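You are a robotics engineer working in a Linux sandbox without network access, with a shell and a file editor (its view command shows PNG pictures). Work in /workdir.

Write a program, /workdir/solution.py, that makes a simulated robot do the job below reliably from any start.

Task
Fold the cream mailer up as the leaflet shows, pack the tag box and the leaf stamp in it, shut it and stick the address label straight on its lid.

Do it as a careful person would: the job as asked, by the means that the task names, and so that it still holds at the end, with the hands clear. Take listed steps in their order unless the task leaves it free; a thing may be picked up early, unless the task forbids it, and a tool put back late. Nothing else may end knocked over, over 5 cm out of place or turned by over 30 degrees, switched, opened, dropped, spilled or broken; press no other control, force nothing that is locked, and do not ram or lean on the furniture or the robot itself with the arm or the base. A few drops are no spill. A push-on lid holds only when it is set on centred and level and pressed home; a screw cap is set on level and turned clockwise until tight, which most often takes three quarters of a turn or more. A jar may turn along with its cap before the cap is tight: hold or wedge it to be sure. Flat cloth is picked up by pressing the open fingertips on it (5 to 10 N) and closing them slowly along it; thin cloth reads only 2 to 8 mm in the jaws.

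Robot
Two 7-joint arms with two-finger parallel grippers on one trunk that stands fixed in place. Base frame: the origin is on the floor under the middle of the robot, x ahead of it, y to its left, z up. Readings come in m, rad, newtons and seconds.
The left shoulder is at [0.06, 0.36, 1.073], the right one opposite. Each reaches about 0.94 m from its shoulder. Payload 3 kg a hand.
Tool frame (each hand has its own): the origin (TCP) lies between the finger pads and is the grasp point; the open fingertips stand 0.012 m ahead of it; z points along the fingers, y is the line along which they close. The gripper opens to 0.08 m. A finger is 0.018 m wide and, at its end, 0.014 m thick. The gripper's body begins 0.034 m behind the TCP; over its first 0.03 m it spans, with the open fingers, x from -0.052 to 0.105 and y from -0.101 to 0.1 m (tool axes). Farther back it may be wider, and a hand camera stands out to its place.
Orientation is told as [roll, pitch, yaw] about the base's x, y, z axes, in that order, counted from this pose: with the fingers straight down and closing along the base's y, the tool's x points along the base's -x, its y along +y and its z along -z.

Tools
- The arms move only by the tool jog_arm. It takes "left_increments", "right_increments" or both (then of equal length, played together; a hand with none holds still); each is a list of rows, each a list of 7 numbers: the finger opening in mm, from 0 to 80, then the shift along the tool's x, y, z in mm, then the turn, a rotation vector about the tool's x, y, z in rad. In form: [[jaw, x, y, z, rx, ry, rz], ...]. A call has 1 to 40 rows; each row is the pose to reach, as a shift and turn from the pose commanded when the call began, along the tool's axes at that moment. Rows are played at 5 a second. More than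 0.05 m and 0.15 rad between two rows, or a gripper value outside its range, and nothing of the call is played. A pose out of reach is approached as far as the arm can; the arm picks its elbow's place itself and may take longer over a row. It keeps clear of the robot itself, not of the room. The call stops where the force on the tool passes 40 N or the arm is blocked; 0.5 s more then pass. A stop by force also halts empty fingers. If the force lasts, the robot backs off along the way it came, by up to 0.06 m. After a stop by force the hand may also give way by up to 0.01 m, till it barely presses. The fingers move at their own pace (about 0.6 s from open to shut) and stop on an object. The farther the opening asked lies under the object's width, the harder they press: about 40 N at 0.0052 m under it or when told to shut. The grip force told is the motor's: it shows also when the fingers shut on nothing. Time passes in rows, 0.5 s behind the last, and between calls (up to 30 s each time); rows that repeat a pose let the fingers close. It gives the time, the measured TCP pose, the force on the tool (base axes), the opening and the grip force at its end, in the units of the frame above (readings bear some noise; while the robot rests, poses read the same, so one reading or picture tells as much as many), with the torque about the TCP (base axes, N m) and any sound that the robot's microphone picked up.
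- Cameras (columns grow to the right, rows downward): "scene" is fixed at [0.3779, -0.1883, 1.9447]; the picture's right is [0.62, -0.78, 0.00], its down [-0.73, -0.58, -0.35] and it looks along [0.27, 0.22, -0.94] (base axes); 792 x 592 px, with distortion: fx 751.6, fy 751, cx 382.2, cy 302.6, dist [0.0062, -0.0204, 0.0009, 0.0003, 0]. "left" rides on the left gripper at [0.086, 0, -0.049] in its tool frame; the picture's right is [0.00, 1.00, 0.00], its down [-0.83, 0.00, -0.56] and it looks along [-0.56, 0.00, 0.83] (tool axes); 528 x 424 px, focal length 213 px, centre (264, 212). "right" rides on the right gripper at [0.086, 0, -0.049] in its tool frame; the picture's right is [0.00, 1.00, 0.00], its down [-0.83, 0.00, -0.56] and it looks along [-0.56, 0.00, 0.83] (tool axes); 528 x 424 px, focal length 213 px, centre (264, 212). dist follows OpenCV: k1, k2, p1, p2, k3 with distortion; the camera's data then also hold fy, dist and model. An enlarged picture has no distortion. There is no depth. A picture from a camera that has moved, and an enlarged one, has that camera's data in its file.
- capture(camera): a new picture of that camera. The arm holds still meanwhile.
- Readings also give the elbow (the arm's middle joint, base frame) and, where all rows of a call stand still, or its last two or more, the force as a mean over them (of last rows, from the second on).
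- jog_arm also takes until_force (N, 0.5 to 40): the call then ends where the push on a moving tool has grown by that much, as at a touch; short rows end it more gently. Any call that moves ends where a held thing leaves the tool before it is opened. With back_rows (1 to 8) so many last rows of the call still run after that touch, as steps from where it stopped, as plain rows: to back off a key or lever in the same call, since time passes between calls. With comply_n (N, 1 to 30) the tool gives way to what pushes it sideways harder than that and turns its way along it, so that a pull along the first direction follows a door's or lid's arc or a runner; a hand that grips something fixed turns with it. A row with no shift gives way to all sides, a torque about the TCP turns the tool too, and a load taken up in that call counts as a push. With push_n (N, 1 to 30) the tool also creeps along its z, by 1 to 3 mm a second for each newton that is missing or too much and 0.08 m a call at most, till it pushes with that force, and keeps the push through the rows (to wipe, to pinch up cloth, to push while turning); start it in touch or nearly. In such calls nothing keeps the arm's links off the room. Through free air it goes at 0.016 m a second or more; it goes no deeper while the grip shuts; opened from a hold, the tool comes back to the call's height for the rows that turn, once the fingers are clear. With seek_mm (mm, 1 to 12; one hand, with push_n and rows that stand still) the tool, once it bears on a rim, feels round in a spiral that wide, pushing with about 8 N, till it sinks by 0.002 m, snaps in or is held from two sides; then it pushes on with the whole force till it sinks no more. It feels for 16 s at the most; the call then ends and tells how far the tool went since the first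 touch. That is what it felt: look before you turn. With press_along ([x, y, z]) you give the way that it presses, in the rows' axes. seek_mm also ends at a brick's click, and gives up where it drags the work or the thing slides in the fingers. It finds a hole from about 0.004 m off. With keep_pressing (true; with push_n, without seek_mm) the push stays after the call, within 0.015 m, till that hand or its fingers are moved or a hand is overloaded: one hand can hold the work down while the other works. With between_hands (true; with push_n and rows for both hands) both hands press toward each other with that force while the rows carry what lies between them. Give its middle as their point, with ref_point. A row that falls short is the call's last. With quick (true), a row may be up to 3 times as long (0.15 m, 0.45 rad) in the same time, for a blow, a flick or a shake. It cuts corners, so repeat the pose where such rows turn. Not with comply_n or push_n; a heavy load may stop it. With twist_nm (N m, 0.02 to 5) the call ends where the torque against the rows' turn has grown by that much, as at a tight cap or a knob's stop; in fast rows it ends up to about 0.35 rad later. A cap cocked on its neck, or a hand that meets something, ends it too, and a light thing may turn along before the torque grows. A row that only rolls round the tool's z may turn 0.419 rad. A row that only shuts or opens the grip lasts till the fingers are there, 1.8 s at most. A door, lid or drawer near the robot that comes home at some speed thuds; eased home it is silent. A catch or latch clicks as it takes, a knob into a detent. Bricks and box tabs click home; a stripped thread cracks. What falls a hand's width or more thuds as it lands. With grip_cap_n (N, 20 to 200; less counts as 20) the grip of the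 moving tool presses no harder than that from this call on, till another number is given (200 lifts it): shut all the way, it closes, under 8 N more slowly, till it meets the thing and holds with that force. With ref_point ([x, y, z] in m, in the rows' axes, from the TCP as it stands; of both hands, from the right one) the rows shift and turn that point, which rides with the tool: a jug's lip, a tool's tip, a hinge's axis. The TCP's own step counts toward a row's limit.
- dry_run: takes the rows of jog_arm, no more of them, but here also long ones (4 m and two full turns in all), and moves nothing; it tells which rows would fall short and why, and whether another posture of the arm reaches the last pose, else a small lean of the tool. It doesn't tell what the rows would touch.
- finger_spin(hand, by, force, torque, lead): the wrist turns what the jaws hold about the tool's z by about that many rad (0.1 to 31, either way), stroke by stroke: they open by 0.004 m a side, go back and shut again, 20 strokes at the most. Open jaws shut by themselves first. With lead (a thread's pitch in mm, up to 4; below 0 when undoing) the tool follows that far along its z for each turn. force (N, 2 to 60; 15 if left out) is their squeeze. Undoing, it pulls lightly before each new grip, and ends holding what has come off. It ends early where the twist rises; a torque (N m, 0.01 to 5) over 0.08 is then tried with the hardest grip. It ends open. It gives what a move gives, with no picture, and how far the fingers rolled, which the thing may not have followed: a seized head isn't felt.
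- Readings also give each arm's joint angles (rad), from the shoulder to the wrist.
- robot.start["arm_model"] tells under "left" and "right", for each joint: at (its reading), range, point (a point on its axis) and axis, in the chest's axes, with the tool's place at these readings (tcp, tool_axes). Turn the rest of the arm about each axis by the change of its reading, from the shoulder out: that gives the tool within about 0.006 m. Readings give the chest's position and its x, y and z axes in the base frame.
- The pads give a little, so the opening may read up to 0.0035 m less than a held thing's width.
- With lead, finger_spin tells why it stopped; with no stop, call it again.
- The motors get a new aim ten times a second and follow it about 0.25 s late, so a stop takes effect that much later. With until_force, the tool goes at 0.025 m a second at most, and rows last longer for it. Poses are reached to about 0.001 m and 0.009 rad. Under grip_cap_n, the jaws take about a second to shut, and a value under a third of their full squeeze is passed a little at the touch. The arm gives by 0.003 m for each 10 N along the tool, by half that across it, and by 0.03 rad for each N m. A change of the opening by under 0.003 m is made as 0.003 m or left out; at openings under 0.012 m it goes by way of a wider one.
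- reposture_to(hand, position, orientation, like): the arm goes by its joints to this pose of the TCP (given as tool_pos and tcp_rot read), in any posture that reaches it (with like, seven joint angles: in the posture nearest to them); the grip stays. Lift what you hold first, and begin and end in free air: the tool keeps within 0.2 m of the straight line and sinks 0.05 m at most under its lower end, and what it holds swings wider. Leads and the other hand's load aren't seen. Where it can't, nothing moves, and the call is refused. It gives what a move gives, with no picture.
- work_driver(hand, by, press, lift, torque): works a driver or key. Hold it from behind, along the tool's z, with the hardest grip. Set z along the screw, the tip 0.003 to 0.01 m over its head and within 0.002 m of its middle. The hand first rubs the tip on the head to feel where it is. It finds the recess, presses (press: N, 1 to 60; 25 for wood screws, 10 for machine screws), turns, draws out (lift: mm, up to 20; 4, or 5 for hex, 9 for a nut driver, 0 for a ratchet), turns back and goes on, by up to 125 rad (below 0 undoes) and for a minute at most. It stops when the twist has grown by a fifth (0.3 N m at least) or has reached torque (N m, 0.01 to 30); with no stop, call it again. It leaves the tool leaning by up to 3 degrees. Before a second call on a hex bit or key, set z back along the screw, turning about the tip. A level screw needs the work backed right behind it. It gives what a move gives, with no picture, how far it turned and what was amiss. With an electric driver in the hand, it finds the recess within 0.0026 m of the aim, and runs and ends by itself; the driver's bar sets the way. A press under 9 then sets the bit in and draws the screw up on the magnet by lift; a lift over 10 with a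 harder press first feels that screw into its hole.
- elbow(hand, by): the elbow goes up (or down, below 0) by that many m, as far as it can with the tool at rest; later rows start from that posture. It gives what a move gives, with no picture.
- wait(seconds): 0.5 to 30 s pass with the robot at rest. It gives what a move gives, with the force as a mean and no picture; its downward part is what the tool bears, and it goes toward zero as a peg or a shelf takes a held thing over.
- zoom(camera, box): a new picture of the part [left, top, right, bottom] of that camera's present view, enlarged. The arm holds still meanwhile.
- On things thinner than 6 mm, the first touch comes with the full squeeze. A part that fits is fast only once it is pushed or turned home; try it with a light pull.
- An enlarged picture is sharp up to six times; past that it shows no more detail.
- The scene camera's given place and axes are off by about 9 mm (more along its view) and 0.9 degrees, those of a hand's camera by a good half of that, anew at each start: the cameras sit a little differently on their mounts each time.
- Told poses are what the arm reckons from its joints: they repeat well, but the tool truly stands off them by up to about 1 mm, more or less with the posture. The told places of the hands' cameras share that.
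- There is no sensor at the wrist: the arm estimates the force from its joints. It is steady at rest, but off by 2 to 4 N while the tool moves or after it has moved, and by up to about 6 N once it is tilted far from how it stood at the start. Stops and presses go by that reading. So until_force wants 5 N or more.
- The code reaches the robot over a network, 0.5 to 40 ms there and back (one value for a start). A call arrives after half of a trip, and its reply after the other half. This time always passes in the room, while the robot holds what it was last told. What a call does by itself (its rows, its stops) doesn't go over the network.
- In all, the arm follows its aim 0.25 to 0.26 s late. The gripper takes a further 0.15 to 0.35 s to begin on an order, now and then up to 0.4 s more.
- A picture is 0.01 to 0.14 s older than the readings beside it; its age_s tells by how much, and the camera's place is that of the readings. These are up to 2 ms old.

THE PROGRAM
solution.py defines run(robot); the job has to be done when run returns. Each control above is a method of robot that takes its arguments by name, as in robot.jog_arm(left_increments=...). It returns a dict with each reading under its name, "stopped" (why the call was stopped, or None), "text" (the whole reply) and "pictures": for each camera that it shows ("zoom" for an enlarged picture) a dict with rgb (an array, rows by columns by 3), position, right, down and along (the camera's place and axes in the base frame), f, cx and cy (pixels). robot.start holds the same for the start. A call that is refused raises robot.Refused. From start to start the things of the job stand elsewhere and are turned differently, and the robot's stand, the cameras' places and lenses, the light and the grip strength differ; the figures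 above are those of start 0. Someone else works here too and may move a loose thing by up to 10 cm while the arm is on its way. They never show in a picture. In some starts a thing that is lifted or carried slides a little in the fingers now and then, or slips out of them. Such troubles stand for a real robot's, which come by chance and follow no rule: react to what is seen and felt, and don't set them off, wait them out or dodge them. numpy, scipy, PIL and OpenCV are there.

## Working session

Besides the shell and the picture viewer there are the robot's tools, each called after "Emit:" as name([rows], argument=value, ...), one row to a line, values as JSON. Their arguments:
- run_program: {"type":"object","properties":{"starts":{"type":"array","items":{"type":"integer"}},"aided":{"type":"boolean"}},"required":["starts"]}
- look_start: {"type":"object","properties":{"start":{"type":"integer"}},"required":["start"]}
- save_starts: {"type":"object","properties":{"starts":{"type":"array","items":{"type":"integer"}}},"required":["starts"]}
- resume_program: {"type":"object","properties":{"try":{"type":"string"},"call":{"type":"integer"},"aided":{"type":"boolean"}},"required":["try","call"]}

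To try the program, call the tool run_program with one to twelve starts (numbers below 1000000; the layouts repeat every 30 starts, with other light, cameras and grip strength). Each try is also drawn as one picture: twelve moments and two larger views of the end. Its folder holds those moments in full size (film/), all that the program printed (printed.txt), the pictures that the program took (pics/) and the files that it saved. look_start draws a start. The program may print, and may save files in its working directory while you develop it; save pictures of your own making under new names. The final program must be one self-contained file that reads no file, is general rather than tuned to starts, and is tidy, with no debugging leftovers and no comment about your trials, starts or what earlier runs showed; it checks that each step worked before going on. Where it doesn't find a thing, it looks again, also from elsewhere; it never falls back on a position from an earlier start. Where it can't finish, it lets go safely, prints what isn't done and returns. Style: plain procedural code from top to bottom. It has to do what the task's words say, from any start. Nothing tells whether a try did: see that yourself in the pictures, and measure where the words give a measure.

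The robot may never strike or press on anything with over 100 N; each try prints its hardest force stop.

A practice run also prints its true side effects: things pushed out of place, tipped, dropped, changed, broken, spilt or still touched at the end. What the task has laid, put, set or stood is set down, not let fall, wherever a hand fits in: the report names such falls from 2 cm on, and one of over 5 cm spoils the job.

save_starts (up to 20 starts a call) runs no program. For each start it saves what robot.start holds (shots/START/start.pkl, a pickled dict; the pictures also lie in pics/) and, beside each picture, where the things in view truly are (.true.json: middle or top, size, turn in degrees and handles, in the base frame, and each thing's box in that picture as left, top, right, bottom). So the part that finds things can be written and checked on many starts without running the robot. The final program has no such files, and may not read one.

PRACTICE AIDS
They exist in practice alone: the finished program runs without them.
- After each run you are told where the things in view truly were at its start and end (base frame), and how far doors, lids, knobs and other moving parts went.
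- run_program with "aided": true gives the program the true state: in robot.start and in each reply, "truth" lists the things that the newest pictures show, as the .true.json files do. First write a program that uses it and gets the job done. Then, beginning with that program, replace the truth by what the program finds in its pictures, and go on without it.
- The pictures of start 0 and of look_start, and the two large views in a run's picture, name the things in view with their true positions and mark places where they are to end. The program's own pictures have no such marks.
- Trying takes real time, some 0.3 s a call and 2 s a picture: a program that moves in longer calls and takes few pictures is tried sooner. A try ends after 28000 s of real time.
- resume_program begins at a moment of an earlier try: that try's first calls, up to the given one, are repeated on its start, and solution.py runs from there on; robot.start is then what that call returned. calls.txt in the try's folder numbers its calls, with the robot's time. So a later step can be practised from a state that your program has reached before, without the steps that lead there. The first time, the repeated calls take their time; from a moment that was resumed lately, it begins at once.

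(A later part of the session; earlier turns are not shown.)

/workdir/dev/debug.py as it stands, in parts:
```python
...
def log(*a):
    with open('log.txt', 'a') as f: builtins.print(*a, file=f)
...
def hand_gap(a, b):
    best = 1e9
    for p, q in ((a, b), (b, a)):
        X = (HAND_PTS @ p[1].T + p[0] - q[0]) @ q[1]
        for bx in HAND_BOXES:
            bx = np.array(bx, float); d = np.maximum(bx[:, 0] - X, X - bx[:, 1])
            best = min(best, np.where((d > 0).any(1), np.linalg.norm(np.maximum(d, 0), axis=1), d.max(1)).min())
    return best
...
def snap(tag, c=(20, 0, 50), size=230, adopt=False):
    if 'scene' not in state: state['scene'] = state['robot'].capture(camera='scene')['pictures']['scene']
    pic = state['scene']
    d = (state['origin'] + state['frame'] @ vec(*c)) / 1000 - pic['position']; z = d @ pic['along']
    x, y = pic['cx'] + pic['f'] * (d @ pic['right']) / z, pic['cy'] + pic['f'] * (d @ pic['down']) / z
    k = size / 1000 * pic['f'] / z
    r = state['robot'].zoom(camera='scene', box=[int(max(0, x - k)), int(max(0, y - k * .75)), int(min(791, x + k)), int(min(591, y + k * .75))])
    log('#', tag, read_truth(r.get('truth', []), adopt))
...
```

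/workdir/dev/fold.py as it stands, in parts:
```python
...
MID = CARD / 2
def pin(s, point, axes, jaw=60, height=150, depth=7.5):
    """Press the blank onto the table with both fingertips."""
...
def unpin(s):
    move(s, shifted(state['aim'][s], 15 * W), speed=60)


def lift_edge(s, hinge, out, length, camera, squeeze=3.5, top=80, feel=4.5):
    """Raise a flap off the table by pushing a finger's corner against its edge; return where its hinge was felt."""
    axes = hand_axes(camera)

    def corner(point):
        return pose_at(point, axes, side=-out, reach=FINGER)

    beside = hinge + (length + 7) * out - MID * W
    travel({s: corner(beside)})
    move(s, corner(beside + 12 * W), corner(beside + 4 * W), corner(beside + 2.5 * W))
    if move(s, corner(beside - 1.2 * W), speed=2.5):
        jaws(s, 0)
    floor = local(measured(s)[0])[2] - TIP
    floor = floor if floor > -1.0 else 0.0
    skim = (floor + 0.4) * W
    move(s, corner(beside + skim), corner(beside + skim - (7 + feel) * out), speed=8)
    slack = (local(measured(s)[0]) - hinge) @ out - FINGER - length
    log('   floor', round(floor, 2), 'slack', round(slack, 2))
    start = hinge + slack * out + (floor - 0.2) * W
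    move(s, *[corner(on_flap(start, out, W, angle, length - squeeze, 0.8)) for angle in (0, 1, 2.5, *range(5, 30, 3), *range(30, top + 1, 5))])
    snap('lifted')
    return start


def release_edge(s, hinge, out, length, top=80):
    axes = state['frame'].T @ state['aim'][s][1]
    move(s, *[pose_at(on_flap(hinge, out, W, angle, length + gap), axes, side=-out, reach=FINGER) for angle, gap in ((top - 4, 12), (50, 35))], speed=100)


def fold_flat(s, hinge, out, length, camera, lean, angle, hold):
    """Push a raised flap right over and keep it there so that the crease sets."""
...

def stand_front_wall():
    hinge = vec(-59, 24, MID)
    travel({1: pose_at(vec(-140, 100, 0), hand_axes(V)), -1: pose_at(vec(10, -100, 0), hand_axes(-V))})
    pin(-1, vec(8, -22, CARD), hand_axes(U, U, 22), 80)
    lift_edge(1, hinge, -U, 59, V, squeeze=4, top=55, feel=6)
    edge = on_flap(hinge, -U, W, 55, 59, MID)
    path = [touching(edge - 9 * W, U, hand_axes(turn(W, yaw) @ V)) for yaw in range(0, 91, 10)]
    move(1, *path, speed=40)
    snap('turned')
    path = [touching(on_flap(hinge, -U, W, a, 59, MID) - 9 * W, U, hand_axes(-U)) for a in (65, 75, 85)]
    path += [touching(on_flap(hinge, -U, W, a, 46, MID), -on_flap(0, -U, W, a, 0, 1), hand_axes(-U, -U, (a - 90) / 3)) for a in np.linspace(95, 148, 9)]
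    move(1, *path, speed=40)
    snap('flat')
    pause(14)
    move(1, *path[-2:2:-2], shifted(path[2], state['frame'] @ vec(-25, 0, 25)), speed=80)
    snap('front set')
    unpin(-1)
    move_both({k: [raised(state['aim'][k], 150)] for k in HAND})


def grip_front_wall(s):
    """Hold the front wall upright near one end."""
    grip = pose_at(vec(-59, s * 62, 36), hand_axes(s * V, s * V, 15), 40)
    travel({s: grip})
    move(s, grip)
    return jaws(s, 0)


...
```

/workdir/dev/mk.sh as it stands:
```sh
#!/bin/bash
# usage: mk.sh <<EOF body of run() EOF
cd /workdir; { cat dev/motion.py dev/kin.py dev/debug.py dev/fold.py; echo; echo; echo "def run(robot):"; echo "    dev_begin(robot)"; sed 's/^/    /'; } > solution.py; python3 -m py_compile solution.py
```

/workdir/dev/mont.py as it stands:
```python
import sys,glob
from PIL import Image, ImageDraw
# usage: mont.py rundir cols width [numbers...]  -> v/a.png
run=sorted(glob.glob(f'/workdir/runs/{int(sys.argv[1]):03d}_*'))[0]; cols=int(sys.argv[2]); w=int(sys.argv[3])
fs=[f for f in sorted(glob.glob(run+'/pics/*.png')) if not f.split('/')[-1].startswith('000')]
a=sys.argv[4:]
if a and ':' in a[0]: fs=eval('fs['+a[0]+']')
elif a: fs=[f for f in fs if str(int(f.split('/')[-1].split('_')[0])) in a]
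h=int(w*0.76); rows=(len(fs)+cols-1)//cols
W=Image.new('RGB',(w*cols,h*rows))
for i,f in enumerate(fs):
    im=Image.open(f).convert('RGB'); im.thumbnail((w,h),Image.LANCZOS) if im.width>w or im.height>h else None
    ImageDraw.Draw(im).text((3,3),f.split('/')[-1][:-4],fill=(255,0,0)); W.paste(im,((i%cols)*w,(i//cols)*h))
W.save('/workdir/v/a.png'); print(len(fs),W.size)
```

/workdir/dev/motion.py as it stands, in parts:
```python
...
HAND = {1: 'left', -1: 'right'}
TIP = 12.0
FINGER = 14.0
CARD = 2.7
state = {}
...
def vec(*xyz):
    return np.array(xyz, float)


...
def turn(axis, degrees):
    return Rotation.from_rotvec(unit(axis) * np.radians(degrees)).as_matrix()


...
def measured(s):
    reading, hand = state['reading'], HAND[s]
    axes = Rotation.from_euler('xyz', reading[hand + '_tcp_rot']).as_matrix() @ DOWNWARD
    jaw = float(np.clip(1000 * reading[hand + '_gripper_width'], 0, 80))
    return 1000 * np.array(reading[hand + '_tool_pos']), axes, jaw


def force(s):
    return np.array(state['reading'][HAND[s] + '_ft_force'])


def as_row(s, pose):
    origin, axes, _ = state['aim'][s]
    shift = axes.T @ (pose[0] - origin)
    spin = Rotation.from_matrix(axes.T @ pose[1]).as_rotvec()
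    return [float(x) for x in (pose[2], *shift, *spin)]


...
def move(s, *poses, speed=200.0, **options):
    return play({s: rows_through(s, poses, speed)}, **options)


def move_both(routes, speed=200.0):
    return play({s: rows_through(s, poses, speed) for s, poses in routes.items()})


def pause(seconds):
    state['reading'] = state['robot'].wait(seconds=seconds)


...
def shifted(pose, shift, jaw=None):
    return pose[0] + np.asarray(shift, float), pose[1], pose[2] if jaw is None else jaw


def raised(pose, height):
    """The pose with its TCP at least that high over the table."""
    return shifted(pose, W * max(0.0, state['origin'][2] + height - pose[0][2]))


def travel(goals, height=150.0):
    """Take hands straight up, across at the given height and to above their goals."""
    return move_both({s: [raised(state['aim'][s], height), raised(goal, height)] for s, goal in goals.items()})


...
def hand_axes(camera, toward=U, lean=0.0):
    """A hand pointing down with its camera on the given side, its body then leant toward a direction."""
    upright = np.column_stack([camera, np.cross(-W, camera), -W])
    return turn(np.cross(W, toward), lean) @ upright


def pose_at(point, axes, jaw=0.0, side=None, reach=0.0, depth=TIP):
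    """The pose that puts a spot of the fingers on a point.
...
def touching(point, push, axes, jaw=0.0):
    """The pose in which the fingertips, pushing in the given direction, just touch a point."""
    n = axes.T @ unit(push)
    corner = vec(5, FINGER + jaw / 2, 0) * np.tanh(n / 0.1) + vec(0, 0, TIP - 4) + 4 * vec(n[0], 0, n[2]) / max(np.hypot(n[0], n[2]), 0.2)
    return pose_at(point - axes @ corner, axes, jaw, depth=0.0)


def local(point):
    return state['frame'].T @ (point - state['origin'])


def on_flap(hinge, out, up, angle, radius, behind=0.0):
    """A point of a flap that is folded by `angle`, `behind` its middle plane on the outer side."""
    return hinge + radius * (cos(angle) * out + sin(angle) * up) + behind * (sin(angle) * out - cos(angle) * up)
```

```bash
cd /workdir; cat runs/031*/log.txt | cut -c1-220; python3 dev/mont.py 31 3 500 3:
```

```text
# begin d[0. 0.] dyaw 0.0 z0 tilt 0 Lbe=91 Li=39 Rbe=90 Ri=41
  t128 L[-139  100  149] R[   9 -101  150] sw-6/0.2,0.5,-1.3 sw4/-0.1,0.7,-0.8 arms248(2.9,2.9)
  t131 R[ 11 -22 150] e[-1.3 -0.1 -0.5] F[0 3 4] j80.0 sw-6/0.2,0.5,-1.3 sw22/-0.1,1.3,-2.3 arms224(3.9,3.9)
  t132 R[ 11 -22  22] e[-1.3 -0.1 -0.3] F[3 1 2] j80.0 sw-6/0.2,0.5,-1.3 sw22/-0.2,1.1,-2.3 arms252(3.9,2.2)
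  t134 R[ 12 -22  17] e[-0.2  0.3  8.3] F[-2 -5 22] j80.0 sw-6/0.2,0.5,-1.3 sw22/-0.2,1.1,-2.3 arms252(3.9,2.2)
  t135 L[-139   42  150] e[-0.1 18.3  0. ] (rF[-2 -2 21]) sw-5/0.2,0.5,-1.2 sw22/-0.2,1.1,-2.3 arms214(3.9,1.9) left hand out of reach, approached as far as the arm can: row 3 (row 3: the arm would meet the other arm; sh
# short d[1. 1.] dyaw 0.3 z0 tilt 0 Lbe=91 Rbe=90 Ri=41
1 (1500, 380)
```

```bash
cd /workdir; dev/mk.sh <<'E'
state['strict']=False
travel({1: pose_at(vec(-140, 100, 0), hand_axes(V))})
ax=hand_axes(V)
def corner(p): return pose_at(p, ax, side=U, reach=FINGER)
hinge=vec(-59,24,MID)
move(1, corner(vec(-128,24,150)), corner(vec(-128,24,15)))
def test(name, axes, jaw, pt, depth=7.5):
    log('==', name)
    low = touching(pt, -W, axes, jaw)
    c = pose_at(pt, axes, jaw); c=(c[0]+W*(low[0][2]-c[0][2]), c[1], c[2])
    move(-1, raised(c, 40) if state['aim'][-1][0][2] < 860 else raised(c,150)); move(-1, shifted(c, 6*W)); move(-1, shifted(c,-depth*W), speed=15)
    move(1, corner(vec(-125,24,4)), corner(vec(-125,24,0.9)), speed=10)
    move(1, corner(vec(-111,24,0.9)), speed=8)
    slack=local(measured(1)[0])[0]+14+118
    log('slack',slack)
    st=vec(-59+slack,24,0.4)
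    move(1, *[corner(on_flap(st,-U,W,a,55,0.8)) for a in (0,1,2.5,5,8,11)])
    snap('up')
    move(1, corner(vec(-128,24,15)), speed=40)
    unpin(-1); snap('after', adopt=True)
test('closed', hand_axes(-V,-V,25), 0, vec(0,-25,CARD))
test('yaw20', hand_axes(turn(W,20)@-V,turn(W,20)@-V,25), 70, vec(0,-25,CARD))
test('yaw45', hand_axes(turn(W,45)@-V,turn(W,45)@-V,25), 80, vec(8,-20,CARD))
test('yaw45', hand_axes(turn(W,45)@-V,turn(W,45)@-V,25), 80, vec(8,-20,CARD))
test('base', hand_axes(-V,-V,25), 70, vec(0,-30,CARD))
test('base12', hand_axes(-V,-V,25), 70, vec(0,-30,CARD), 4.5)
test('base12', hand_axes(-V,-V,25), 70, vec(0,-30,CARD), 4.5)
E
```

```text
(no output)
```

Emit:
resume_program(try="024_start2", call=64, aided=true)

```text
start 2: the program ran to its end; ended at 215 s after 81 calls; force stops 9, the hardest at 40 N; side effects: none; picture: runs/032_start2/film.png
truly, at the start (base frame, m): cream mailer middle [0.508, 0.133, 0.741], turned -90.0 degrees; tag box middle [0.445, -0.241, 0.757], turned 5.0 degrees; cream mailer inside top [0.512, 0.133, 0.743], turned -90.0 degrees; leaf stamp middle [0.454, -0.341, 0.758], turned -81.0 degrees; address label middle [0.58, -0.279, 0.824], turned -85.0 degrees; label feeder middle [0.63, -0.275, 0.786], turned -85.0 degrees; brown project board middle [0.544, -0.283, 0.744], turned -85.0 degrees; cream mailer right outer wall middle [0.508, 0.01, 0.741], turned to -0.0 degrees (shut 90.0, open 0.0); cream mailer back wall middle [0.597, 0.132, 0.741], turned to -0.0 degrees (shut 90.0, open 0.0); cream mailer front wall middle [0.42, 0.133, 0.741], turned to 0.0 degrees (shut 90.0, open 0.0); cream mailer right wall top middle [0.508, -0.023, 0.741], turned to 0.0 degrees (shut 90.0, open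 0.0); cream mailer right back ear middle [0.595, 0.016, 0.741], turned to 0.0 degrees (shut 90.0, open 0.0); cream mailer right front ear middle [0.421, 0.017, 0.741], turned to -0.0 degrees (shut 90.0, open 0.0); cream mailer right inner wall middle [0.508, -0.055, 0.741], turned to 0.0 degrees (shut 90.0, open 0.0); cream mailer left outer wall middle [0.509, 0.256, 0.741], turned to -0.0 degrees (shut 90.0, open 0.0); cream mailer lid middle [0.684, 0.132, 0.741], turned to -0.0 degrees (shut 90.0, open 0.0)
truly, at the end (base frame, m): cream mailer middle [0.525, 0.135, 0.741], turned -93.0 degrees; tag box middle [0.445, -0.241, 0.757], turned 5.0 degrees; cream mailer inside top [0.529, 0.134, 0.743], turned -93.0 degrees; leaf stamp middle [0.454, -0.341, 0.758], turned -81.0 degrees; address label middle [0.58, -0.279, 0.824], turned -85.0 degrees; cream mailer front wall middle [0.437, 0.139, 0.742], turned to 0.0 degrees (shut 90.0, open 0.0); cream mailer right outer wall middle [0.519, 0.012, 0.742], turned to 0.1 degrees (shut 90.0, open 0.0); cream mailer back wall middle [0.613, 0.131, 0.742], turned to 0.0 degrees (shut 90.0, open 0.0); cream mailer right back ear middle [0.608, 0.041, 0.768], turned to 89.8 degrees (shut 90.0, open 0.0); cream mailer left front ear middle [0.443, 0.254, 0.742], turned to 0.0 degrees (shut 90.0, open 0.0); cream mailer right front ear middle [0.433, 0.023, 0.742], turned to 0.0 degrees (shut 90.0, open 0.0); cream mailer right wall top middle [0.518, -0.021, 0.742], turned to 1.1 degrees (shut 90.0, open 0.0); cream mailer right inner wall middle [0.517, -0.046, 0.761], turned to 40.7 degrees (shut 90.0, open 0.0); cream mailer left back ear middle [0.616, 0.22, 0.768], turned to 90.4 degrees (shut 90.0, open 0.0);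 cream mailer left outer wall middle [0.53, 0.257, 0.742], turned to 0.0 degrees (shut 90.0, open 0.0); cream mailer lid middle [0.7, 0.127, 0.742], turned to -0.0 degrees (shut 90.0, open 0.0)
truly, parts that move: cream mailer right outer wall turns from 90 (shut) to 0 (open) degrees: -0 at the start, -0 to 0.1 on the way, 0.1 at the end; cream mailer back wall turns from 90 (shut) to 0 (open) degrees: -0 at the start, -0 to -0 on the way, 0 at the end; cream mailer front wall turns from 90 (shut) to 0 (open) degrees: 0 at the start, 0 to 8.2 on the way, 0 at the end; cream mailer right wall top turns from 90 (shut) to 0 (open) degrees: 0 at the start, 0 to 1.1 on the way, 1.1 at the end; cream mailer right back ear turns from 90 (shut) to 0 (open) degrees: 0 at the start, 0 to 103.4 on the way, 89.8 at the end; cream mailer right front ear turns from 90 (shut) to 0 (open) degrees: -0 at the start, -0 to -0 on the way, 0 at the end; cream mailer right inner wall turns from 90 (shut) to 0 (open) degrees: 0 at the start, 0 to 41.2 on the way, 40.7 at the end; cream mailer left outer wall turns from 90 (shut) to 0 (open) degrees: -0 at the start, -0 to 0.1 on the way, 0 at the end
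```

```bash
cd /workdir; cat runs/032*/log.txt | cut -c1-170 | sed 's/Lbe.*//'
```

```text
# begin d[0. 0.] dyaw 0.0 z0 tilt 0 
  t126 L[-139  100  149]
  t128 L[-142   23   26]
== closed
  t131 R[  0 -30 150] GAP8
  t132 R[  0 -31  22] GAP8
  t134 R[  0 -30  17] e[0.1 0.1 8.8] F[-4 -3 20]
  t136 L[-138   23   13] e[ 0.6 -1.3  0.3] (rF[-4 -2 20])
  t137 L[-140   24   15] e[-14.5   0.2   1.8] j9.9 GAP8 stopped in row 2 (left hand): force 40 N
  t137 R[  0 -30  18] e[-0.2  0.4  9.2] F[3 3 2] stopped in row 1 (left hand): force 40 N
slack -6.726489688298784
  t138 L[-138   24   14] e[-4.  -0.2 -8.6] stopped in row 2 (left hand): force 40 N
# up d[1. 0.] dyaw 0.0 z1 tilt 0 
  t139 L[-142   24   26] e[-0.2  0.3 -1.3]
  t140 R[  0 -30  33]
# after d[2. 0.] dyaw 0.3 z1 tilt 0 
== yaw20
  t141 R[  2 -30  40] j70.4
  t143 R[  0 -30  22] e[-1.2 -0.4 -0.3] j70.4
  t144 R[  1 -30  18] e[-0.5 -0.1  8.9] F[-2 -1 19] j70.4
  t147 L[-139   24   13] (rF[-2 -1 19])
  t148 L[-138   24   13] e[-12.5   0.4  -0.3] GAP7 stopped in row 3 (left hand): force 40 N
  t149 R[  2 -29  18] e[0.8 0.9 8.9] F[-4  1 21] j70.4 GAP14
slack -5.599999999999966
  t150 L[-134   24   13] e[-1.  -0.1 -9.5] GAP13 stopped in row 4 (left hand): force 40 N
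  t152 R[  3 -29  18] e[1.  0.6 8.9] F[-2  0 20] j70.4 GAP11
# up d[1. 1.] dyaw 0.0 z0 tilt 0 
  t153 L[-142   23   27] (rF[-2  0 19])
  t154 R[  2 -30  22] j70.4
# after d[1. 1.] dyaw 0.0 z0 tilt 0 
== yaw45
  t155 R[ 12 -23  40] j80.0
  t156 R[ 12 -23  22] j80.0
  t157 R[ 12 -23  17] e[0.7 0.6 8.7] F[-4 -3 25] j80.0
  t159 L[-140   24   13] (rF[-4 -2 24])
  t161 L[-130   24   13] e[-5.3 -0.2 -0.3] GAP13 stopped in row 8 (right hand): force 40 N
  t163 R[ 13 -23  18] e[1.5 0.7 8.9] F[-2 -2 21] j80.0 GAP14
slack 1.1999999999999886
  t164 L[-128   24   21] e[-2.4  0.3 -0.9] F[-3 -1 -4] (rF[ 0 -2 22]) GAP14
# up d[3. 1.] dyaw -0.3 z0 tilt 0 F=8 
  t166 L[-142   24   27] (rF[ 0 -2 22])
  t166 R[ 12 -23  23] j80.0
# after d[2. 1.] dyaw 0.0 z0 tilt 0 
== yaw45
  t167 R[ 12 -23  39] j80.0
  t168 R[ 12 -23  22] j80.0
  t170 R[ 12 -23  17] e[0.2 1.  8.7] F[-3 -2 22] j80.0
  t172 L[-140   24   13] (rF[-5 -3 26])
  t174 L[-131   24   13] e[-5.6 -0.1 -0.3] GAP13 stopped in row 9 (right hand): force 40 N
  t175 R[ 13 -23  18] e[1.  1.  8.9] F[-2 -2 21] j80.0 GAP13
slack 1.1000000000000227
  t177 L[-128   25   21] e[-1.6  0.8 -1.5] F[-4  1 -4] (rF[ 1 -1 20]) GAP14
# up d[3. 1.] dyaw -0.6 z0 tilt 0 F=8 
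  t178 L[-142   24   27] (rF[ 1 -1 20])
  t179 R[ 11 -24  23] j80.0
# after d[2. 1.] dyaw -0.3 z0 tilt 0 
== base
  t181 R[  1 -34  39] F[2 3 0] j70.1
  t182 R[  0 -35  22] F[3 2 2] j70.1
  t183 R[  0 -35  18] e[0.5 0.1 9. ] F[-3 -3 24] j70.1
  t185 L[-139   24   13] (rF[-3 -3 24])
  t188 L[-128   25   13] e[-2.8  0.8 -0.2] (rF[4 1 5]) GAP9 stopped in row 9 (right hand): force 40 N
  t189 R[  3 -34  18] e[2.6 0.7 9.1] F[ 4  1 22] j69.8 GAP11
slack 3.6670755813284757
  t191 L[-126   24   20] e[-2.6  0.1 -1.9] F[-6  1 -3] (rF[ 5  1 21]) GAP9
# up d[4. 0.] dyaw -0.9 z0 tilt 0 F=7 
  t192 L[-143   24   27] (rF[ 5  1 21])
  t193 R[ -1 -36  23] e[-1.3 -0.6 -0.9] j70.1
# after d[ 3. -1.] dyaw -0.9 z0 tilt 0 
== base12
  t194 R[ -2 -35  39] e[-1.5 -0.1 -0.5] j70.1
  t194 R[  0 -35  21] F[4 1 1] j70.1
  t196 R[  0 -35  18] e[-0.3  0.4  6. ] F[ 0  0 15] j70.1
  t198 L[-140   24   13] (rF[ 0  0 15])
  t200 L[-128   24   13] e[-2.6  0.4 -0.3] F[-7  1  1] (rF[ 2  0 14]) GAP9
slack 4.449497764408392
  t202 L[-125   25   20] e[-2.7  0.7 -2. ] F[-5  2 -3] (rF[ 3  1 12]) GAP8
# up d[5.  0.1] dyaw -1.2 z0 tilt 0 F=7 
  t203 L[-143   24   27] (rF[ 3  1 13])
  t204 R[ -1 -35  26] j70.1
# after d[ 4.  -0.9] dyaw -1.5 z1 tilt 0 
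== base12
  t205 R[ -1 -36  40] j70.1
  t206 R[ -1 -35  22] j70.1
  t207 R[  0 -35  18] e[-0.4 -0.1  5.9] F[-3 -1 15] j70.1
  t209 L[-139   24   13] (rF[-2 -1 15])
  t211 L[-136   24   13] e[-11.2  -0.4  -0.3] GAP9 stopped in row 4 (left hand): force 40 N
  t212 R[  0 -35  18] e[-0.2  0.1  6. ] F[-2 -1 14] j70.1
slack -4.490675313906451
  t214 L[-132   24   22] (rF[-2 -1 14])
# up d[1. 1.] dyaw 0.3 z0 tilt 0 
  t214 L[-142   24   27] (rF[-2 -1 14])
  t215 R[  0 -35  27] j70.1
# after d[1. 1.] dyaw 0.3 z0 tilt 0 
```

```bash
cd /workdir
cat >> dev/debug.py <<'E'
def dry(name, seq):
    cur = dict(state['aim']); rows = {s: [] for s in HAND}; gap = 1e9
    for step in seq:
        cur.update(step)
        for s in HAND: rows[s].append(as_row(s, cur[s]))
        gap = min(gap, hand_gap(cur[1], cur[-1]))
    try: t = state['robot'].dry_run(left_increments=rows[1], right_increments=rows[-1])['text']
    except Exception as e: t = str(e)
    log('DRY', name, f'gap{gap:.0f}', t[:330].replace('\n', ' | '))
E
dev/mk.sh <<'E'
def lean2(cam, s, side, back): return turn(V, back) @ hand_axes(cam, s*V, side)
for s in (1,-1):
  for vw in (24,):
    hinge=vec(-59,s*vw,MID)
    lift=[pose_at(on_flap(hinge,-U,W,a,57),hand_axes(s*V),side=U,reach=FINGER) for a in (0,25,50)]
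    edge = on_flap(hinge, -U, W, 50, 59, MID)
    lift+=[touching(edge - 9 * W, U, hand_axes(turn(W, s*yaw) @ (s*V))) for yaw in (45,90)]
    lift+=[touching(on_flap(hinge, -U, W, a, 46, MID), -on_flap(0, -U, W, a, 0, 1), hand_axes(-U, -U, (a - 90) / 3)) for a in (95,120,148)]
    for name,axes,jaw,pt in [('H1',lean2(U,-s,0,22),80,(8,-22))]+[(f'H2 {v} b{b}',lean2(U,-s,20,b),0,(12,v)) for v in (24,0) for b in (10,25)]+[(f'H3 {v} b{b}',lean2(U,-s,35,b),80,(12,v)) for v in (24,0) for b in (10,25)]:
        h=touching(vec(pt[0],s*pt[1],CARD),-W,axes,jaw)
        away=pose_at(vec(10,-s*200,150),hand_axes(-s*V))
        dry(f'{s} {name}',[{s:raised(lift[0],150),-s:away},{s:lift[0]},{-s:raised(h,80)},{-s:h}]+[{s:p} for p in lift[1:]])
E
```

```text
(no output)
```

Emit:
resume_program(try="024_start2", call=64, aided=true)

```text
start 2: the program ran to its end; ended at 125 s after 20 calls; force stops 0; side effects: none; picture: runs/033_start2/film.png
truly, at the start (base frame, m): cream mailer middle [0.508, 0.133, 0.741], turned -90.0 degrees; tag box middle [0.445, -0.241, 0.757], turned 5.0 degrees; cream mailer inside top [0.512, 0.133, 0.743], turned -90.0 degrees; leaf stamp middle [0.454, -0.341, 0.758], turned -81.0 degrees; address label middle [0.58, -0.279, 0.824], turned -85.0 degrees; label feeder middle [0.63, -0.275, 0.786], turned -85.0 degrees; brown project board middle [0.544, -0.283, 0.744], turned -85.0 degrees; cream mailer right outer wall middle [0.508, 0.01, 0.741], turned to -0.0 degrees (shut 90.0, open 0.0); cream mailer back wall middle [0.597, 0.132, 0.741], turned to -0.0 degrees (shut 90.0, open 0.0); cream mailer front wall middle [0.42, 0.133, 0.741], turned to 0.0 degrees (shut 90.0, open 0.0); cream mailer right wall top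 middle [0.508, -0.023, 0.741], turned to 0.0 degrees (shut 90.0, open 0.0); cream mailer right back ear middle [0.595, 0.016, 0.741], turned to 0.0 degrees (shut 90.0, open 0.0); cream mailer right front ear middle [0.421, 0.017, 0.741], turned to -0.0 degrees (shut 90.0, open 0.0); cream mailer right inner wall middle [0.508, -0.055, 0.741], turned to 0.0 degrees (shut 90.0, open 0.0); cream mailer left outer wall middle [0.509, 0.256, 0.741], turned to -0.0 degrees (shut 90.0, open 0.0); cream mailer lid middle [0.684, 0.132, 0.741], turned to -0.0 degrees (shut 90.0, open 0.0)
truly, at the end (base frame, m): cream mailer middle [0.51, 0.133, 0.741], turned -90.0 degrees; tag box middle [0.445, -0.241, 0.757], turned 5.0 degrees; cream mailer inside top [0.514, 0.133, 0.743], turned -90.0 degrees; leaf stamp middle [0.454, -0.341, 0.758], turned -81.0 degrees; address label middle [0.58, -0.279, 0.824], turned -85.0 degrees; cream mailer right inner wall middle [0.51, -0.048, 0.761], turned to 41.2 degrees (shut 90.0, open 0.0); cream mailer left back ear middle [0.598, 0.223, 0.768], turned to 90.6 degrees (shut 90.0, open 0.0); cream mailer right wall top middle [0.51, -0.023, 0.742], turned to 1.1 degrees (shut 90.0, open 0.0); cream mailer left outer wall middle [0.511, 0.256, 0.742], turned to 0.0 degrees (shut 90.0, open 0.0); cream mailer front wall middle [0.422, 0.133, 0.742], turned to 0.0 degrees (shut 90.0, open 0.0); cream mailer left front ear middle [0.423, 0.249, 0.742], turned to 0.0 degrees (shut 90.0, open 0.0); cream mailer right outer wall middle [0.51, 0.01, 0.742], turned to 0.0 degrees (shut 90.0, open 0.0); cream mailer back wall middle [0.599, 0.133, 0.742], turned to 0.0 degrees (shut 90.0, open 0.0); cream mailer left wall top middle [0.511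, 0.289, 0.742], turned to 1.5 degrees (shut 90.0, open 0.0); cream mailer left inner wall middle [0.511, 0.314, 0.761], turned to 39.1 degrees (shut 90.0, open 0.0); cream mailer right front ear middle [0.423, 0.017, 0.742], turned to 0.0 degrees (shut 90.0, open 0.0)
truly, parts that move: cream mailer right outer wall turns from 90 (shut) to 0 (open) degrees: -0 at the start, -0 to -0 on the way, 0 at the end; cream mailer back wall turns from 90 (shut) to 0 (open) degrees: -0 at the start, -0 to -0 on the way, 0 at the end; cream mailer front wall turns from 90 (shut) to 0 (open) degrees: 0 at the start, 0 to 0 on the way, 0 at the end; cream mailer right wall top turns from 90 (shut) to 0 (open) degrees: 0 at the start, 0 to 1.1 on the way, 1.1 at the end; cream mailer right back ear turns from 90 (shut) to 0 (open) degrees: 0 at the start, 0 to 90 on the way, 90 at the end; cream mailer right front ear turns from 90 (shut) to 0 (open) degrees: -0 at the start, -0 to -0 on the way, 0 at the end; cream mailer right inner wall turns from 90 (shut) to 0 (open) degrees: 0 at the start, 0 to 41.2 on the way, 41.2 at the end; cream mailer left outer wall turns from 90 (shut) to 0 (open) degrees: -0 at the start, -0 to -0 on the way, 0 at the end
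```

```bash
cd /workdir; cat runs/033*/log.txt | cut -c1-370
```

```text
# begin d[0. 0.] dyaw 0.0 z0 tilt 0 Lbe=91 Li=39 Rbe=90 Ri=41
DRY 1 H1 gap1 left hand would fall short: row 5, 6 (row 5: the arm would meet the other arm; short by 0.025 m and 0.0 rad; another posture of the arm reaches the last pose) | right hand would fall short: row 3, 4, 5, 6, 7, 8, 9, 10, 11 (row 3: the arm would meet the other arm; short by 0.061 m and 1.466 rad; another posture of the arm reaches t
DRY 1 H2 24 b10 gap-11 left hand would fall short: row 5 (row 5: the arm would meet the other arm; short by 0.014 m and 0.0 rad; another posture of the arm reaches the last pose)
DRY 1 H2 24 b25 gap-10 left hand would fall short: row 9, 10, 11 (row 9: the arm would meet the other arm; short by 0.031 m and 0.017 rad; another posture of the arm reaches the last pose)
DRY 1 H2 0 b10 gap-9 left hand would fall short: row 5, 6, 7, 8, 9, 10, 11 (row 5: the arm would meet the other arm; short by 0.023 m and 0.0 rad; another posture of the arm reaches the last pose)
DRY 1 H2 0 b25 gap1 left hand would fall short: row 9 (row 9: the arm would meet the other arm; short by 0.009 m and 0.0 rad; another posture of the arm reaches the last pose)
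DRY 1 H3 24 b10 gap-11 every row is in reach
DRY 1 H3 24 b25 gap-9 left hand would fall short: row 9, 10 (row 9: the arm would meet the other arm; short by 0.015 m and 0.017 rad; another posture of the arm reaches the last pose)
DRY 1 H3 0 b10 gap-11 left hand would fall short: row 6, 7, 8, 9, 10, 11 (row 6: the arm would meet the other arm; short by 0.011 m and 0.0 rad; another posture of the arm reaches the last pose)
DRY 1 H3 0 b25 gap-8 every row is in reach
DRY -1 H1 gap1 right hand would fall short: row 6, 7, 8, 9, 10, 11 (row 6: the arm would meet the other arm; short by 0.023 m and 0.0 rad; another posture of the arm reaches the last pose)
DRY -1 H2 24 b10 gap-11 right hand would fall short: row 5, 6, 7, 8, 9, 10, 11 (row 5: the arm would meet the other arm; short by 0.025 m and 0.0 rad; another posture of the arm reaches the last pose)
DRY -1 H2 24 b25 gap-10 right hand would fall short: row 9 (row 9: the arm would meet the other arm; short by 0.013 m and 0.017 rad; another posture of the arm reaches the last pose)
DRY -1 H2 0 b10 gap-9 right hand would fall short: row 5, 6, 7, 8, 9, 10, 11 (row 5: the arm would meet the other arm; short by 0.02 m and 0.0 rad; another posture of the arm reaches the last pose)
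DRY -1 H2 0 b25 gap1 right hand would fall short: row 9 (row 9: the arm would meet the other arm; short by 0.007 m and 0.0 rad; another posture of the arm reaches the last pose)
DRY -1 H3 24 b10 gap-11 right hand would fall short: row 6, 7, 8, 9, 10, 11 (row 6: the arm would meet the other arm; short by 0.006 m and 0.0 rad; another posture of the arm reaches the last pose)
DRY -1 H3 24 b25 gap-9 every row is in reach
DRY -1 H3 0 b10 gap-11 right hand would fall short: row 9, 10, 11 (row 9: the arm would meet the other arm; short by 0.029 m and 0.017 rad; another posture of the arm reaches the last pose)
DRY -1 H3 0 b25 gap-8 every row is in reach
```

```bash
cd /workdir; python3 - <<'E'
p='dev/fold.py'; t=open(p).read()
a=t.index("def lift_edge"); b=t.index("def release_edge")
t=t[:a]+'''def feel_floor(s, spot, camera):
    """How high the table reads under this hand's fingertips."""
    tip = pose_at(spot, hand_axes(camera))
    travel({s: tip})
    move(s, shifted(tip, 12 * W), shifted(tip, 4 * W))
    for _ in range(3):
        move(s, shifted(tip, 2.5 * W))
        stopped = move(s, shifted(tip, -1.5 * W), speed=3)
        floor = local(measured(s)[0])[2] - TIP
        move(s, shifted(tip, 4 * W))
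        if not stopped:
            break
    state['floor', s] = floor


def lift_edge(s, hinge, out, length, camera, squeeze=3.5, top=80, feel=4.5, bear_down=0.0):
    """Raise a flap off the table by pushing a finger's corner against its edge."""
    axes = hand_axes(camera)

    def corner(point):
        return pose_at(point, axes, side=-out, reach=FINGER)

    edge = hinge + length * out + (state['floor', s] - MID) * W
    if np.linalg.norm(local(state['aim'][s][0]) - edge) > 45:
        travel({s: corner(edge + 10 * out)})
    move(s, corner(edge + 10 * out + 12 * W), corner(edge + 10 * out + 4 * W))
    move(s, corner(edge + 8 * out + 1.6 * W), corner(edge + 3 * out + 1.6 * W), speed=12)
    skim = (1.6 + 0.6 - (local(measured(s)[0])[2] - TIP - state['floor', s])) * W
    move(s, corner(edge + 2 * out + skim), corner(edge - feel * out + skim), speed=8)
    if bear_down:
        move(-s, shifted(state['aim'][-s], -bear_down * W), speed=15)
    slack = (local(measured(s)[0]) - edge) @ out - FINGER
    log('   height', round(local(measured(s)[0])[2] - TIP - state['floor', s], 2), 'slack', round(slack, 2))
    start = hinge + slack * out + (state['floor', s] + 0.2) * W
    move(s, *[corner(on_flap(start, out, W, angle, length - squeeze, 0.8)) for angle in (0, 1, 2.5, *range(5, 30, 3), *range(30, top + 1, 5))])
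    snap('lifted')


'''+t[b:]
a=t.index("def stand_front_wall"); b=t.index("def grip_front_wall")
t=t[:a]+'''def stand_front_wall():
    hinge = vec(-59, 28, MID)
    feel_floor(1, vec(-142, 28, 0), V)
    pin(-1, vec(26, -32, CARD), hand_axes(-V, -V, 25), 80, depth=3.5)
    lift_edge(1, hinge, -U, 59, V, squeeze=3.5, top=70, feel=7.5, bear_down=3.5)
    pause(6)
    release_edge(1, hinge, -U, 59, 70)
    unpin(-1)
    snap('front lifted', adopt=True)
    pin(-1, vec(85, -20, CARD), hand_axes(-V, -V, 15), 80, 40, depth=6.5)
    move(-1, shifted(state['aim'][-1], state['frame'] @ (-1.5 * U)))
    fold_flat(1, vec(-59, 50, MID), -U, 59, V, 0, 148, 14.0)
    snap('front set')
    unpin(-1)
    move_both({k: [raised(state['aim'][k], 150)] for k in HAND})


'''+t[b:]
open(p,'w').write(t)
E
dev/mk.sh <<'E'
stand_front_wall()
snap('F')
E
```

```text
(no output)
```

Emit:
resume_program(try="024_start2", call=64, aided=true)

```text
start 2: the program ran to its end; ended at 187 s after 37 calls; force stops 2, the hardest at 40 N; side effects: none; picture: runs/034_start2/film.png
truly, at the start (base frame, m): cream mailer middle [0.508, 0.133, 0.741], turned -90.0 degrees; tag box middle [0.445, -0.241, 0.757], turned 5.0 degrees; cream mailer inside top [0.512, 0.133, 0.743], turned -90.0 degrees; leaf stamp middle [0.454, -0.341, 0.758], turned -81.0 degrees; address label middle [0.58, -0.279, 0.824], turned -85.0 degrees; label feeder middle [0.63, -0.275, 0.786], turned -85.0 degrees; brown project board middle [0.544, -0.283, 0.744], turned -85.0 degrees; cream mailer right outer wall middle [0.508, 0.01, 0.741], turned to -0.0 degrees (shut 90.0, open 0.0); cream mailer back wall middle [0.597, 0.132, 0.741], turned to -0.0 degrees (shut 90.0, open 0.0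); cream mailer front wall middle [0.42, 0.133, 0.741], turned to 0.0 degrees (shut 90.0, open 0.0); cream mailer right wall top middle [0.508, -0.023, 0.741], turned to 0.0 degrees (shut 90.0, open 0.0); cream mailer right back ear middle [0.595, 0.016, 0.741], turned to 0.0 degrees (shut 90.0, open 0.0); cream mailer right front ear middle [0.421, 0.017, 0.741], turned to -0.0 degrees (shut 90.0, open 0.0); cream mailer right inner wall middle [0.508, -0.055, 0.741], turned to 0.0 degrees (shut 90.0, open 0.0); cream mailer left outer wall middle [0.509, 0.256, 0.741], turned to -0.0 degrees (shut 90.0, open 0.0); cream mailer lid middle [0.684, 0.132, 0.741], turned to -0.0 degrees (shut 90.0, open 0.0)
truly, at the end (base frame, m): cream mailer middle [0.515, 0.133, 0.742], turned -91.0 degrees; tag box middle [0.445, -0.241, 0.757], turned 5.0 degrees; cream mailer inside top [0.519, 0.133, 0.743], turned -91.0 degrees; leaf stamp middle [0.454, -0.341, 0.758], turned -81.0 degrees; address label middle [0.58, -0.279, 0.824], turned -85.0 degrees; cream mailer right back ear middle [0.6, 0.041, 0.768], turned to 89.8 degrees (shut 90.0, open 0.0); cream mailer back wall middle [0.604, 0.131, 0.742], turned to -0.0 degrees (shut 90.0, open 0.0); cream mailer front wall middle [0.427, 0.135, 0.742], turned to 1.2 degrees (shut 90.0, open 0.0); cream mailer left front ear middle [0.431, 0.251, 0.742], turned to 0.0 degrees (shut 90.0, open 0.0); cream mailer left back ear middle [0.604, 0.221, 0.768], turned to 90.5 degrees (shut 90.0, open 0.0); cream mailer lid middle [0.691, 0.129, 0.742], turned to 0.0 degrees (shut 90.0, open 0.0); cream mailer right lid wing middle [0.69, 0.025, 0.742], turned to 0.0 degrees (shut 90.0, open 0.0); cream mailer left outer wall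 middle [0.518, 0.256, 0.742], turned to 0.0 degrees (shut 90.0, open 0.0); cream mailer right outer wall middle [0.513, 0.01, 0.742], turned to 0.0 degrees (shut 90.0, open 0.0); cream mailer left wall top middle [0.519, 0.289, 0.742], turned to 1.4 degrees (shut 90.0, open 0.0); cream mailer left inner wall middle [0.519, 0.314, 0.761], turned to 38.8 degrees (shut 90.0, open 0.0)
truly, parts that move: cream mailer right outer wall turns from 90 (shut) to 0 (open) degrees: -0 at the start, -0 to -0 on the way, 0 at the end; cream mailer back wall turns from 90 (shut) to 0 (open) degrees: -0 at the start, -0 to -0 on the way, -0 at the end; cream mailer front wall turns from 90 (shut) to 0 (open) degrees: 0 at the start, 0 to 1.2 on the way, 1.2 at the end; cream mailer right wall top turns from 90 (shut) to 0 (open) degrees: 0 at the start, 0 to 1.1 on the way, 1.1 at the end; cream mailer right back ear turns from 90 (shut) to 0 (open) degrees: 0 at the start, 0 to 90 on the way, 89.8 at the end; cream mailer right front ear turns from 90 (shut) to 0 (open) degrees: -0 at the start, -0 to -0 on the way, 0 at the end; cream mailer right inner wall turns from 90 (shut) to 0 (open) degrees: 0 at the start, 0 to 41.2 on the way, 40.9 at the end; cream mailer left outer wall turns from 90 (shut) to 0 (open) degrees: -0 at the start, -0 to 0.1 on the way, 0 at the end
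```

```bash
cd /workdir; cat runs/034*/log.txt | cut -c1-170; python3 dev/mont.py 34 3 500 3:
```

```text
# begin d[0. 0.] dyaw 0.0 z0 tilt 0 Lbe=91 Li=39 Rbe=90 Ri=41
  t126 L[-141   28  150]
  t128 L[-141   28   16]
  t128 L[-141   27   14]
  t130 L[-141   28   13] e[ 0.5 -0.1  2.2] j9.6 stopped in row 5 (left hand): force 40 N
  t130 L[-141   28   16]
  t131 L[-142   28   14]
  t133 L[-141   28   12] e[0.9 0.2 1.9] F[0 0 7]
  t134 L[-141   28   15]
  t138 R[ 25 -37 150] e[-1.2  0.1 -0.5] j80.0
  t139 R[ 25 -37  22] j80.0
  t141 R[ 25 -37  18] e[-0.9 -0.1  4.7] F[-2 -2 11] j80.0
  t142 L[-142   28   16] (rF[-3 -2 12])
  t143 L[-135   28   14] (rF[-2 -2 11])
  t145 L[-127   29   12] e[-2.6  0.8 -0.3] F[-7  1  3] (rF[2 0 9])
  t146 R[ 27 -37  18] e[ 1.1 -0.3  8.1] F[ 1 -1 15] j80.0 (lF[-7  1  2])
   height 0.1 slack -4.94
  t147 L[-126   29   13] e[-38.1   1.2 -53.2] stopped in row 2 (right hand): force 40 N
  t148 R[ 28 -37  18] e[ 1.6 -0.3  8.2] F[ 1 -1 17] j79.7
# lifted d[6. 0.] dyaw -0.9 z0 tilt 0 Lbe=90 Rbe=90 Ri=41
  t156 L[-134   28   85] (rF[ 2  0 15])
  t157 R[ 25 -37  24] j80.0
# front lifted d[6. 0.] dyaw -0.9 z0 tilt 0 Lbe=90 Rbe=90 Ri=41
  t158 R[ 85 -23  40] j80.0
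  t160 R[ 85 -23  22] j80.0
  t161 R[ 86 -23  17] e[0.5 0.4 7.3] F[-2 -3 15] j80.0
  t162 R[ 86 -23  17] e[2.  0.4 7.3] F[ 1 -2 14] j80.0
  t163 L[-139   50   27] (rF[ 0 -2 14])
  t168 L[-39  49  36] (rF[ 1 -2 14]) GAP10
# flat d[0. 0.] dyaw -0.0 z0 tilt 0 Lbe=90 Li=39 Rbe=90
  t184 L[-103   50   88] (rF[ 1 -2 15])
# front set d[0. 0.] dyaw -0.0 z0 tilt 0 Lbe=90 Rbe=90
  t185 R[ 82 -23  24] e[-1.3  0.4 -0.3] j80.0
  t187 L[-102   50  150] R[ 82 -24 149] j80.0
# F d[-1. -0.] dyaw -0.0 z1 tilt 0 Lbe=90 Li=39 Rbe=90
5 (1500, 760)
```

```bash
cd /workdir; dev/mk.sh <<'E'
state['strict']=False
def lean2(cam, s, side, back): return turn(V, back) @ hand_axes(cam, s*V, side)
hinge=vec(-59,24,MID)
feel_floor(1, vec(-142, 24, 0), V)
def test(name, axes, jaw, pt, depth=7.5):
    log('==', name)
    c = touching(pt, -W, axes, jaw)
    move(-1, raised(c, 60) if state['aim'][-1][0][2] < 860 else raised(c,150)); move(-1, shifted(c, 6*W)); move(-1, shifted(c,-depth*W), speed=15)
    lift_edge(1, hinge, -U, 59, V, squeeze=3.5, top=11, feel=6.5)
    move(1, pose_at(vec(-128,24,15),hand_axes(V),side=U,reach=FINGER), speed=40)
    unpin(-1); snap('after', adopt=True)
for k in range(2): test('a1', lean2(U,-1,20,12), 0, vec(10,-30,CARD))
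for k in range(2): test('a2', lean2(U,-1,35,12), 80, vec(10,-35,CARD))
for k in range(2): test('a3', lean2(-V,-1,25,20), 30, vec(15,-30,CARD))
E
sed -i 's/for angle in (0, 1, 2.5, \*range(5, 30, 3), \*range(30, top + 1, 5))\]/for angle in (0, 1, 2.5, *range(5, 30, 3), *range(30, top + 1, 5)) if angle <= top]/' solution.py
```

```text
(no output)
```

Emit:
resume_program(try="024_start2", call=64, aided=true)

```text
start 2: the program ran to its end; ended at 207 s after 73 calls; force stops 0; side effects: none; picture: runs/035_start2/film.png
truly, at the start (base frame, m): cream mailer middle [0.508, 0.133, 0.741], turned -90.0 degrees; tag box middle [0.445, -0.241, 0.757], turned 5.0 degrees; cream mailer inside top [0.512, 0.133, 0.743], turned -90.0 degrees; leaf stamp middle [0.454, -0.341, 0.758], turned -81.0 degrees; address label middle [0.58, -0.279, 0.824], turned -85.0 degrees; label feeder middle [0.63, -0.275, 0.786], turned -85.0 degrees; brown project board middle [0.544, -0.283, 0.744], turned -85.0 degrees; cream mailer right outer wall middle [0.508, 0.01, 0.741], turned to -0.0 degrees (shut 90.0, open 0.0); cream mailer back wall middle [0.597, 0.132, 0.741], turned to -0.0 degrees (shut 90.0, open 0.0); cream mailer front wall middle [0.42, 0.133, 0.741], turned to 0.0 degrees (shut 90.0, open 0.0); cream mailer right wall top middle [0.508, -0.023, 0.741], turned to 0.0 degrees (shut 90.0, open 0.0); cream mailer right back ear middle [0.595, 0.016, 0.741], turned to 0.0 degrees (shut 90.0, open 0.0); cream mailer right front ear middle [0.421, 0.017, 0.741], turned to -0.0 degrees (shut 90.0, open 0.0); cream mailer right inner wall middle [0.508, -0.055, 0.741], turned to 0.0 degrees (shut 90.0, open 0.0); cream mailer left outer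 wall middle [0.509, 0.256, 0.741], turned to -0.0 degrees (shut 90.0, open 0.0); cream mailer lid middle [0.684, 0.132, 0.741], turned to -0.0 degrees (shut 90.0, open 0.0)
truly, at the end (base frame, m): cream mailer middle [0.528, 0.131, 0.741], turned -96.0 degrees; tag box middle [0.445, -0.241, 0.757], turned 5.0 degrees; cream mailer inside top [0.532, 0.131, 0.743], turned -96.0 degrees; leaf stamp middle [0.454, -0.341, 0.758], turned -81.0 degrees; address label middle [0.58, -0.279, 0.824], turned -85.0 degrees; cream mailer front wall middle [0.44, 0.141, 0.742], turned to 0.0 degrees (shut 90.0, open 0.0); cream mailer right outer wall middle [0.514, 0.009, 0.742], turned to 0.1 degrees (shut 90.0, open 0.0); cream mailer back wall middle [0.616, 0.121, 0.741], turned to 0.0 degrees (shut 90.0, open 0.0); cream mailer left front ear middle [0.454, 0.256, 0.742], turned to 0.0 degrees (shut 90.0, open 0.0); cream mailer right front ear middle [0.428, 0.026, 0.742], turned to 0.0 degrees (shut 90.0, open 0.0); cream mailer right back ear middle [0.604, 0.024, 0.766], turned to 72.5 degrees (shut 90.0, open 0.0); cream mailer right wall top middle [0.511, -0.024, 0.742], turned to 1.1 degrees (shut 90.0, open 0.0); cream mailer right inner wall middle [0.508, -0.049, 0.761], turned to 40.4 degrees (shut 90.0, open 0.0); cream mailer left back ear middle [0.625, 0.211, 0.768], turned to 90.3 degrees (shut 90.0, open 0.0); cream mailer left outer wall middle [0.542, 0.253, 0.742], turned to 0.0 degrees (shut 90.0, open 0.0); cream mailer left wall top middle [0.545, 0.286, 0.742], turned to 1.4 degrees (shut 90.0, open 0.0)
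truly, parts that move: cream mailer right outer wall turns from 90 (shut) to 0 (open) degrees: -0 at the start, -0 to 0.1 on the way, 0.1 at the end; cream mailer back wall turns from 90 (shut) to 0 (open) degrees: -0 at the start, -0 to -0 on the way, 0 at the end; cream mailer front wall turns from 90 (shut) to 0 (open) degrees: 0 at the start, 0 to 9.7 on the way, 0 at the end; cream mailer right wall top turns from 90 (shut) to 0 (open) degrees: 0 at the start, 0 to 1.1 on the way, 1.1 at the end; cream mailer right back ear turns from 90 (shut) to 0 (open) degrees: 0 at the start, 0 to 90 on the way, 72.5 at the end; cream mailer right front ear turns from 90 (shut) to 0 (open) degrees: -0 at the start, -0 to 0.1 on the way, 0 at the end; cream mailer right inner wall turns from 90 (shut) to 0 (open) degrees: 0 at the start, 0 to 41.2 on the way, 40.4 at the end; cream mailer left outer wall turns from 90 (shut) to 0 (open) degrees: -0 at the start, -0 to 0.1 on the way, 0 at the end
```

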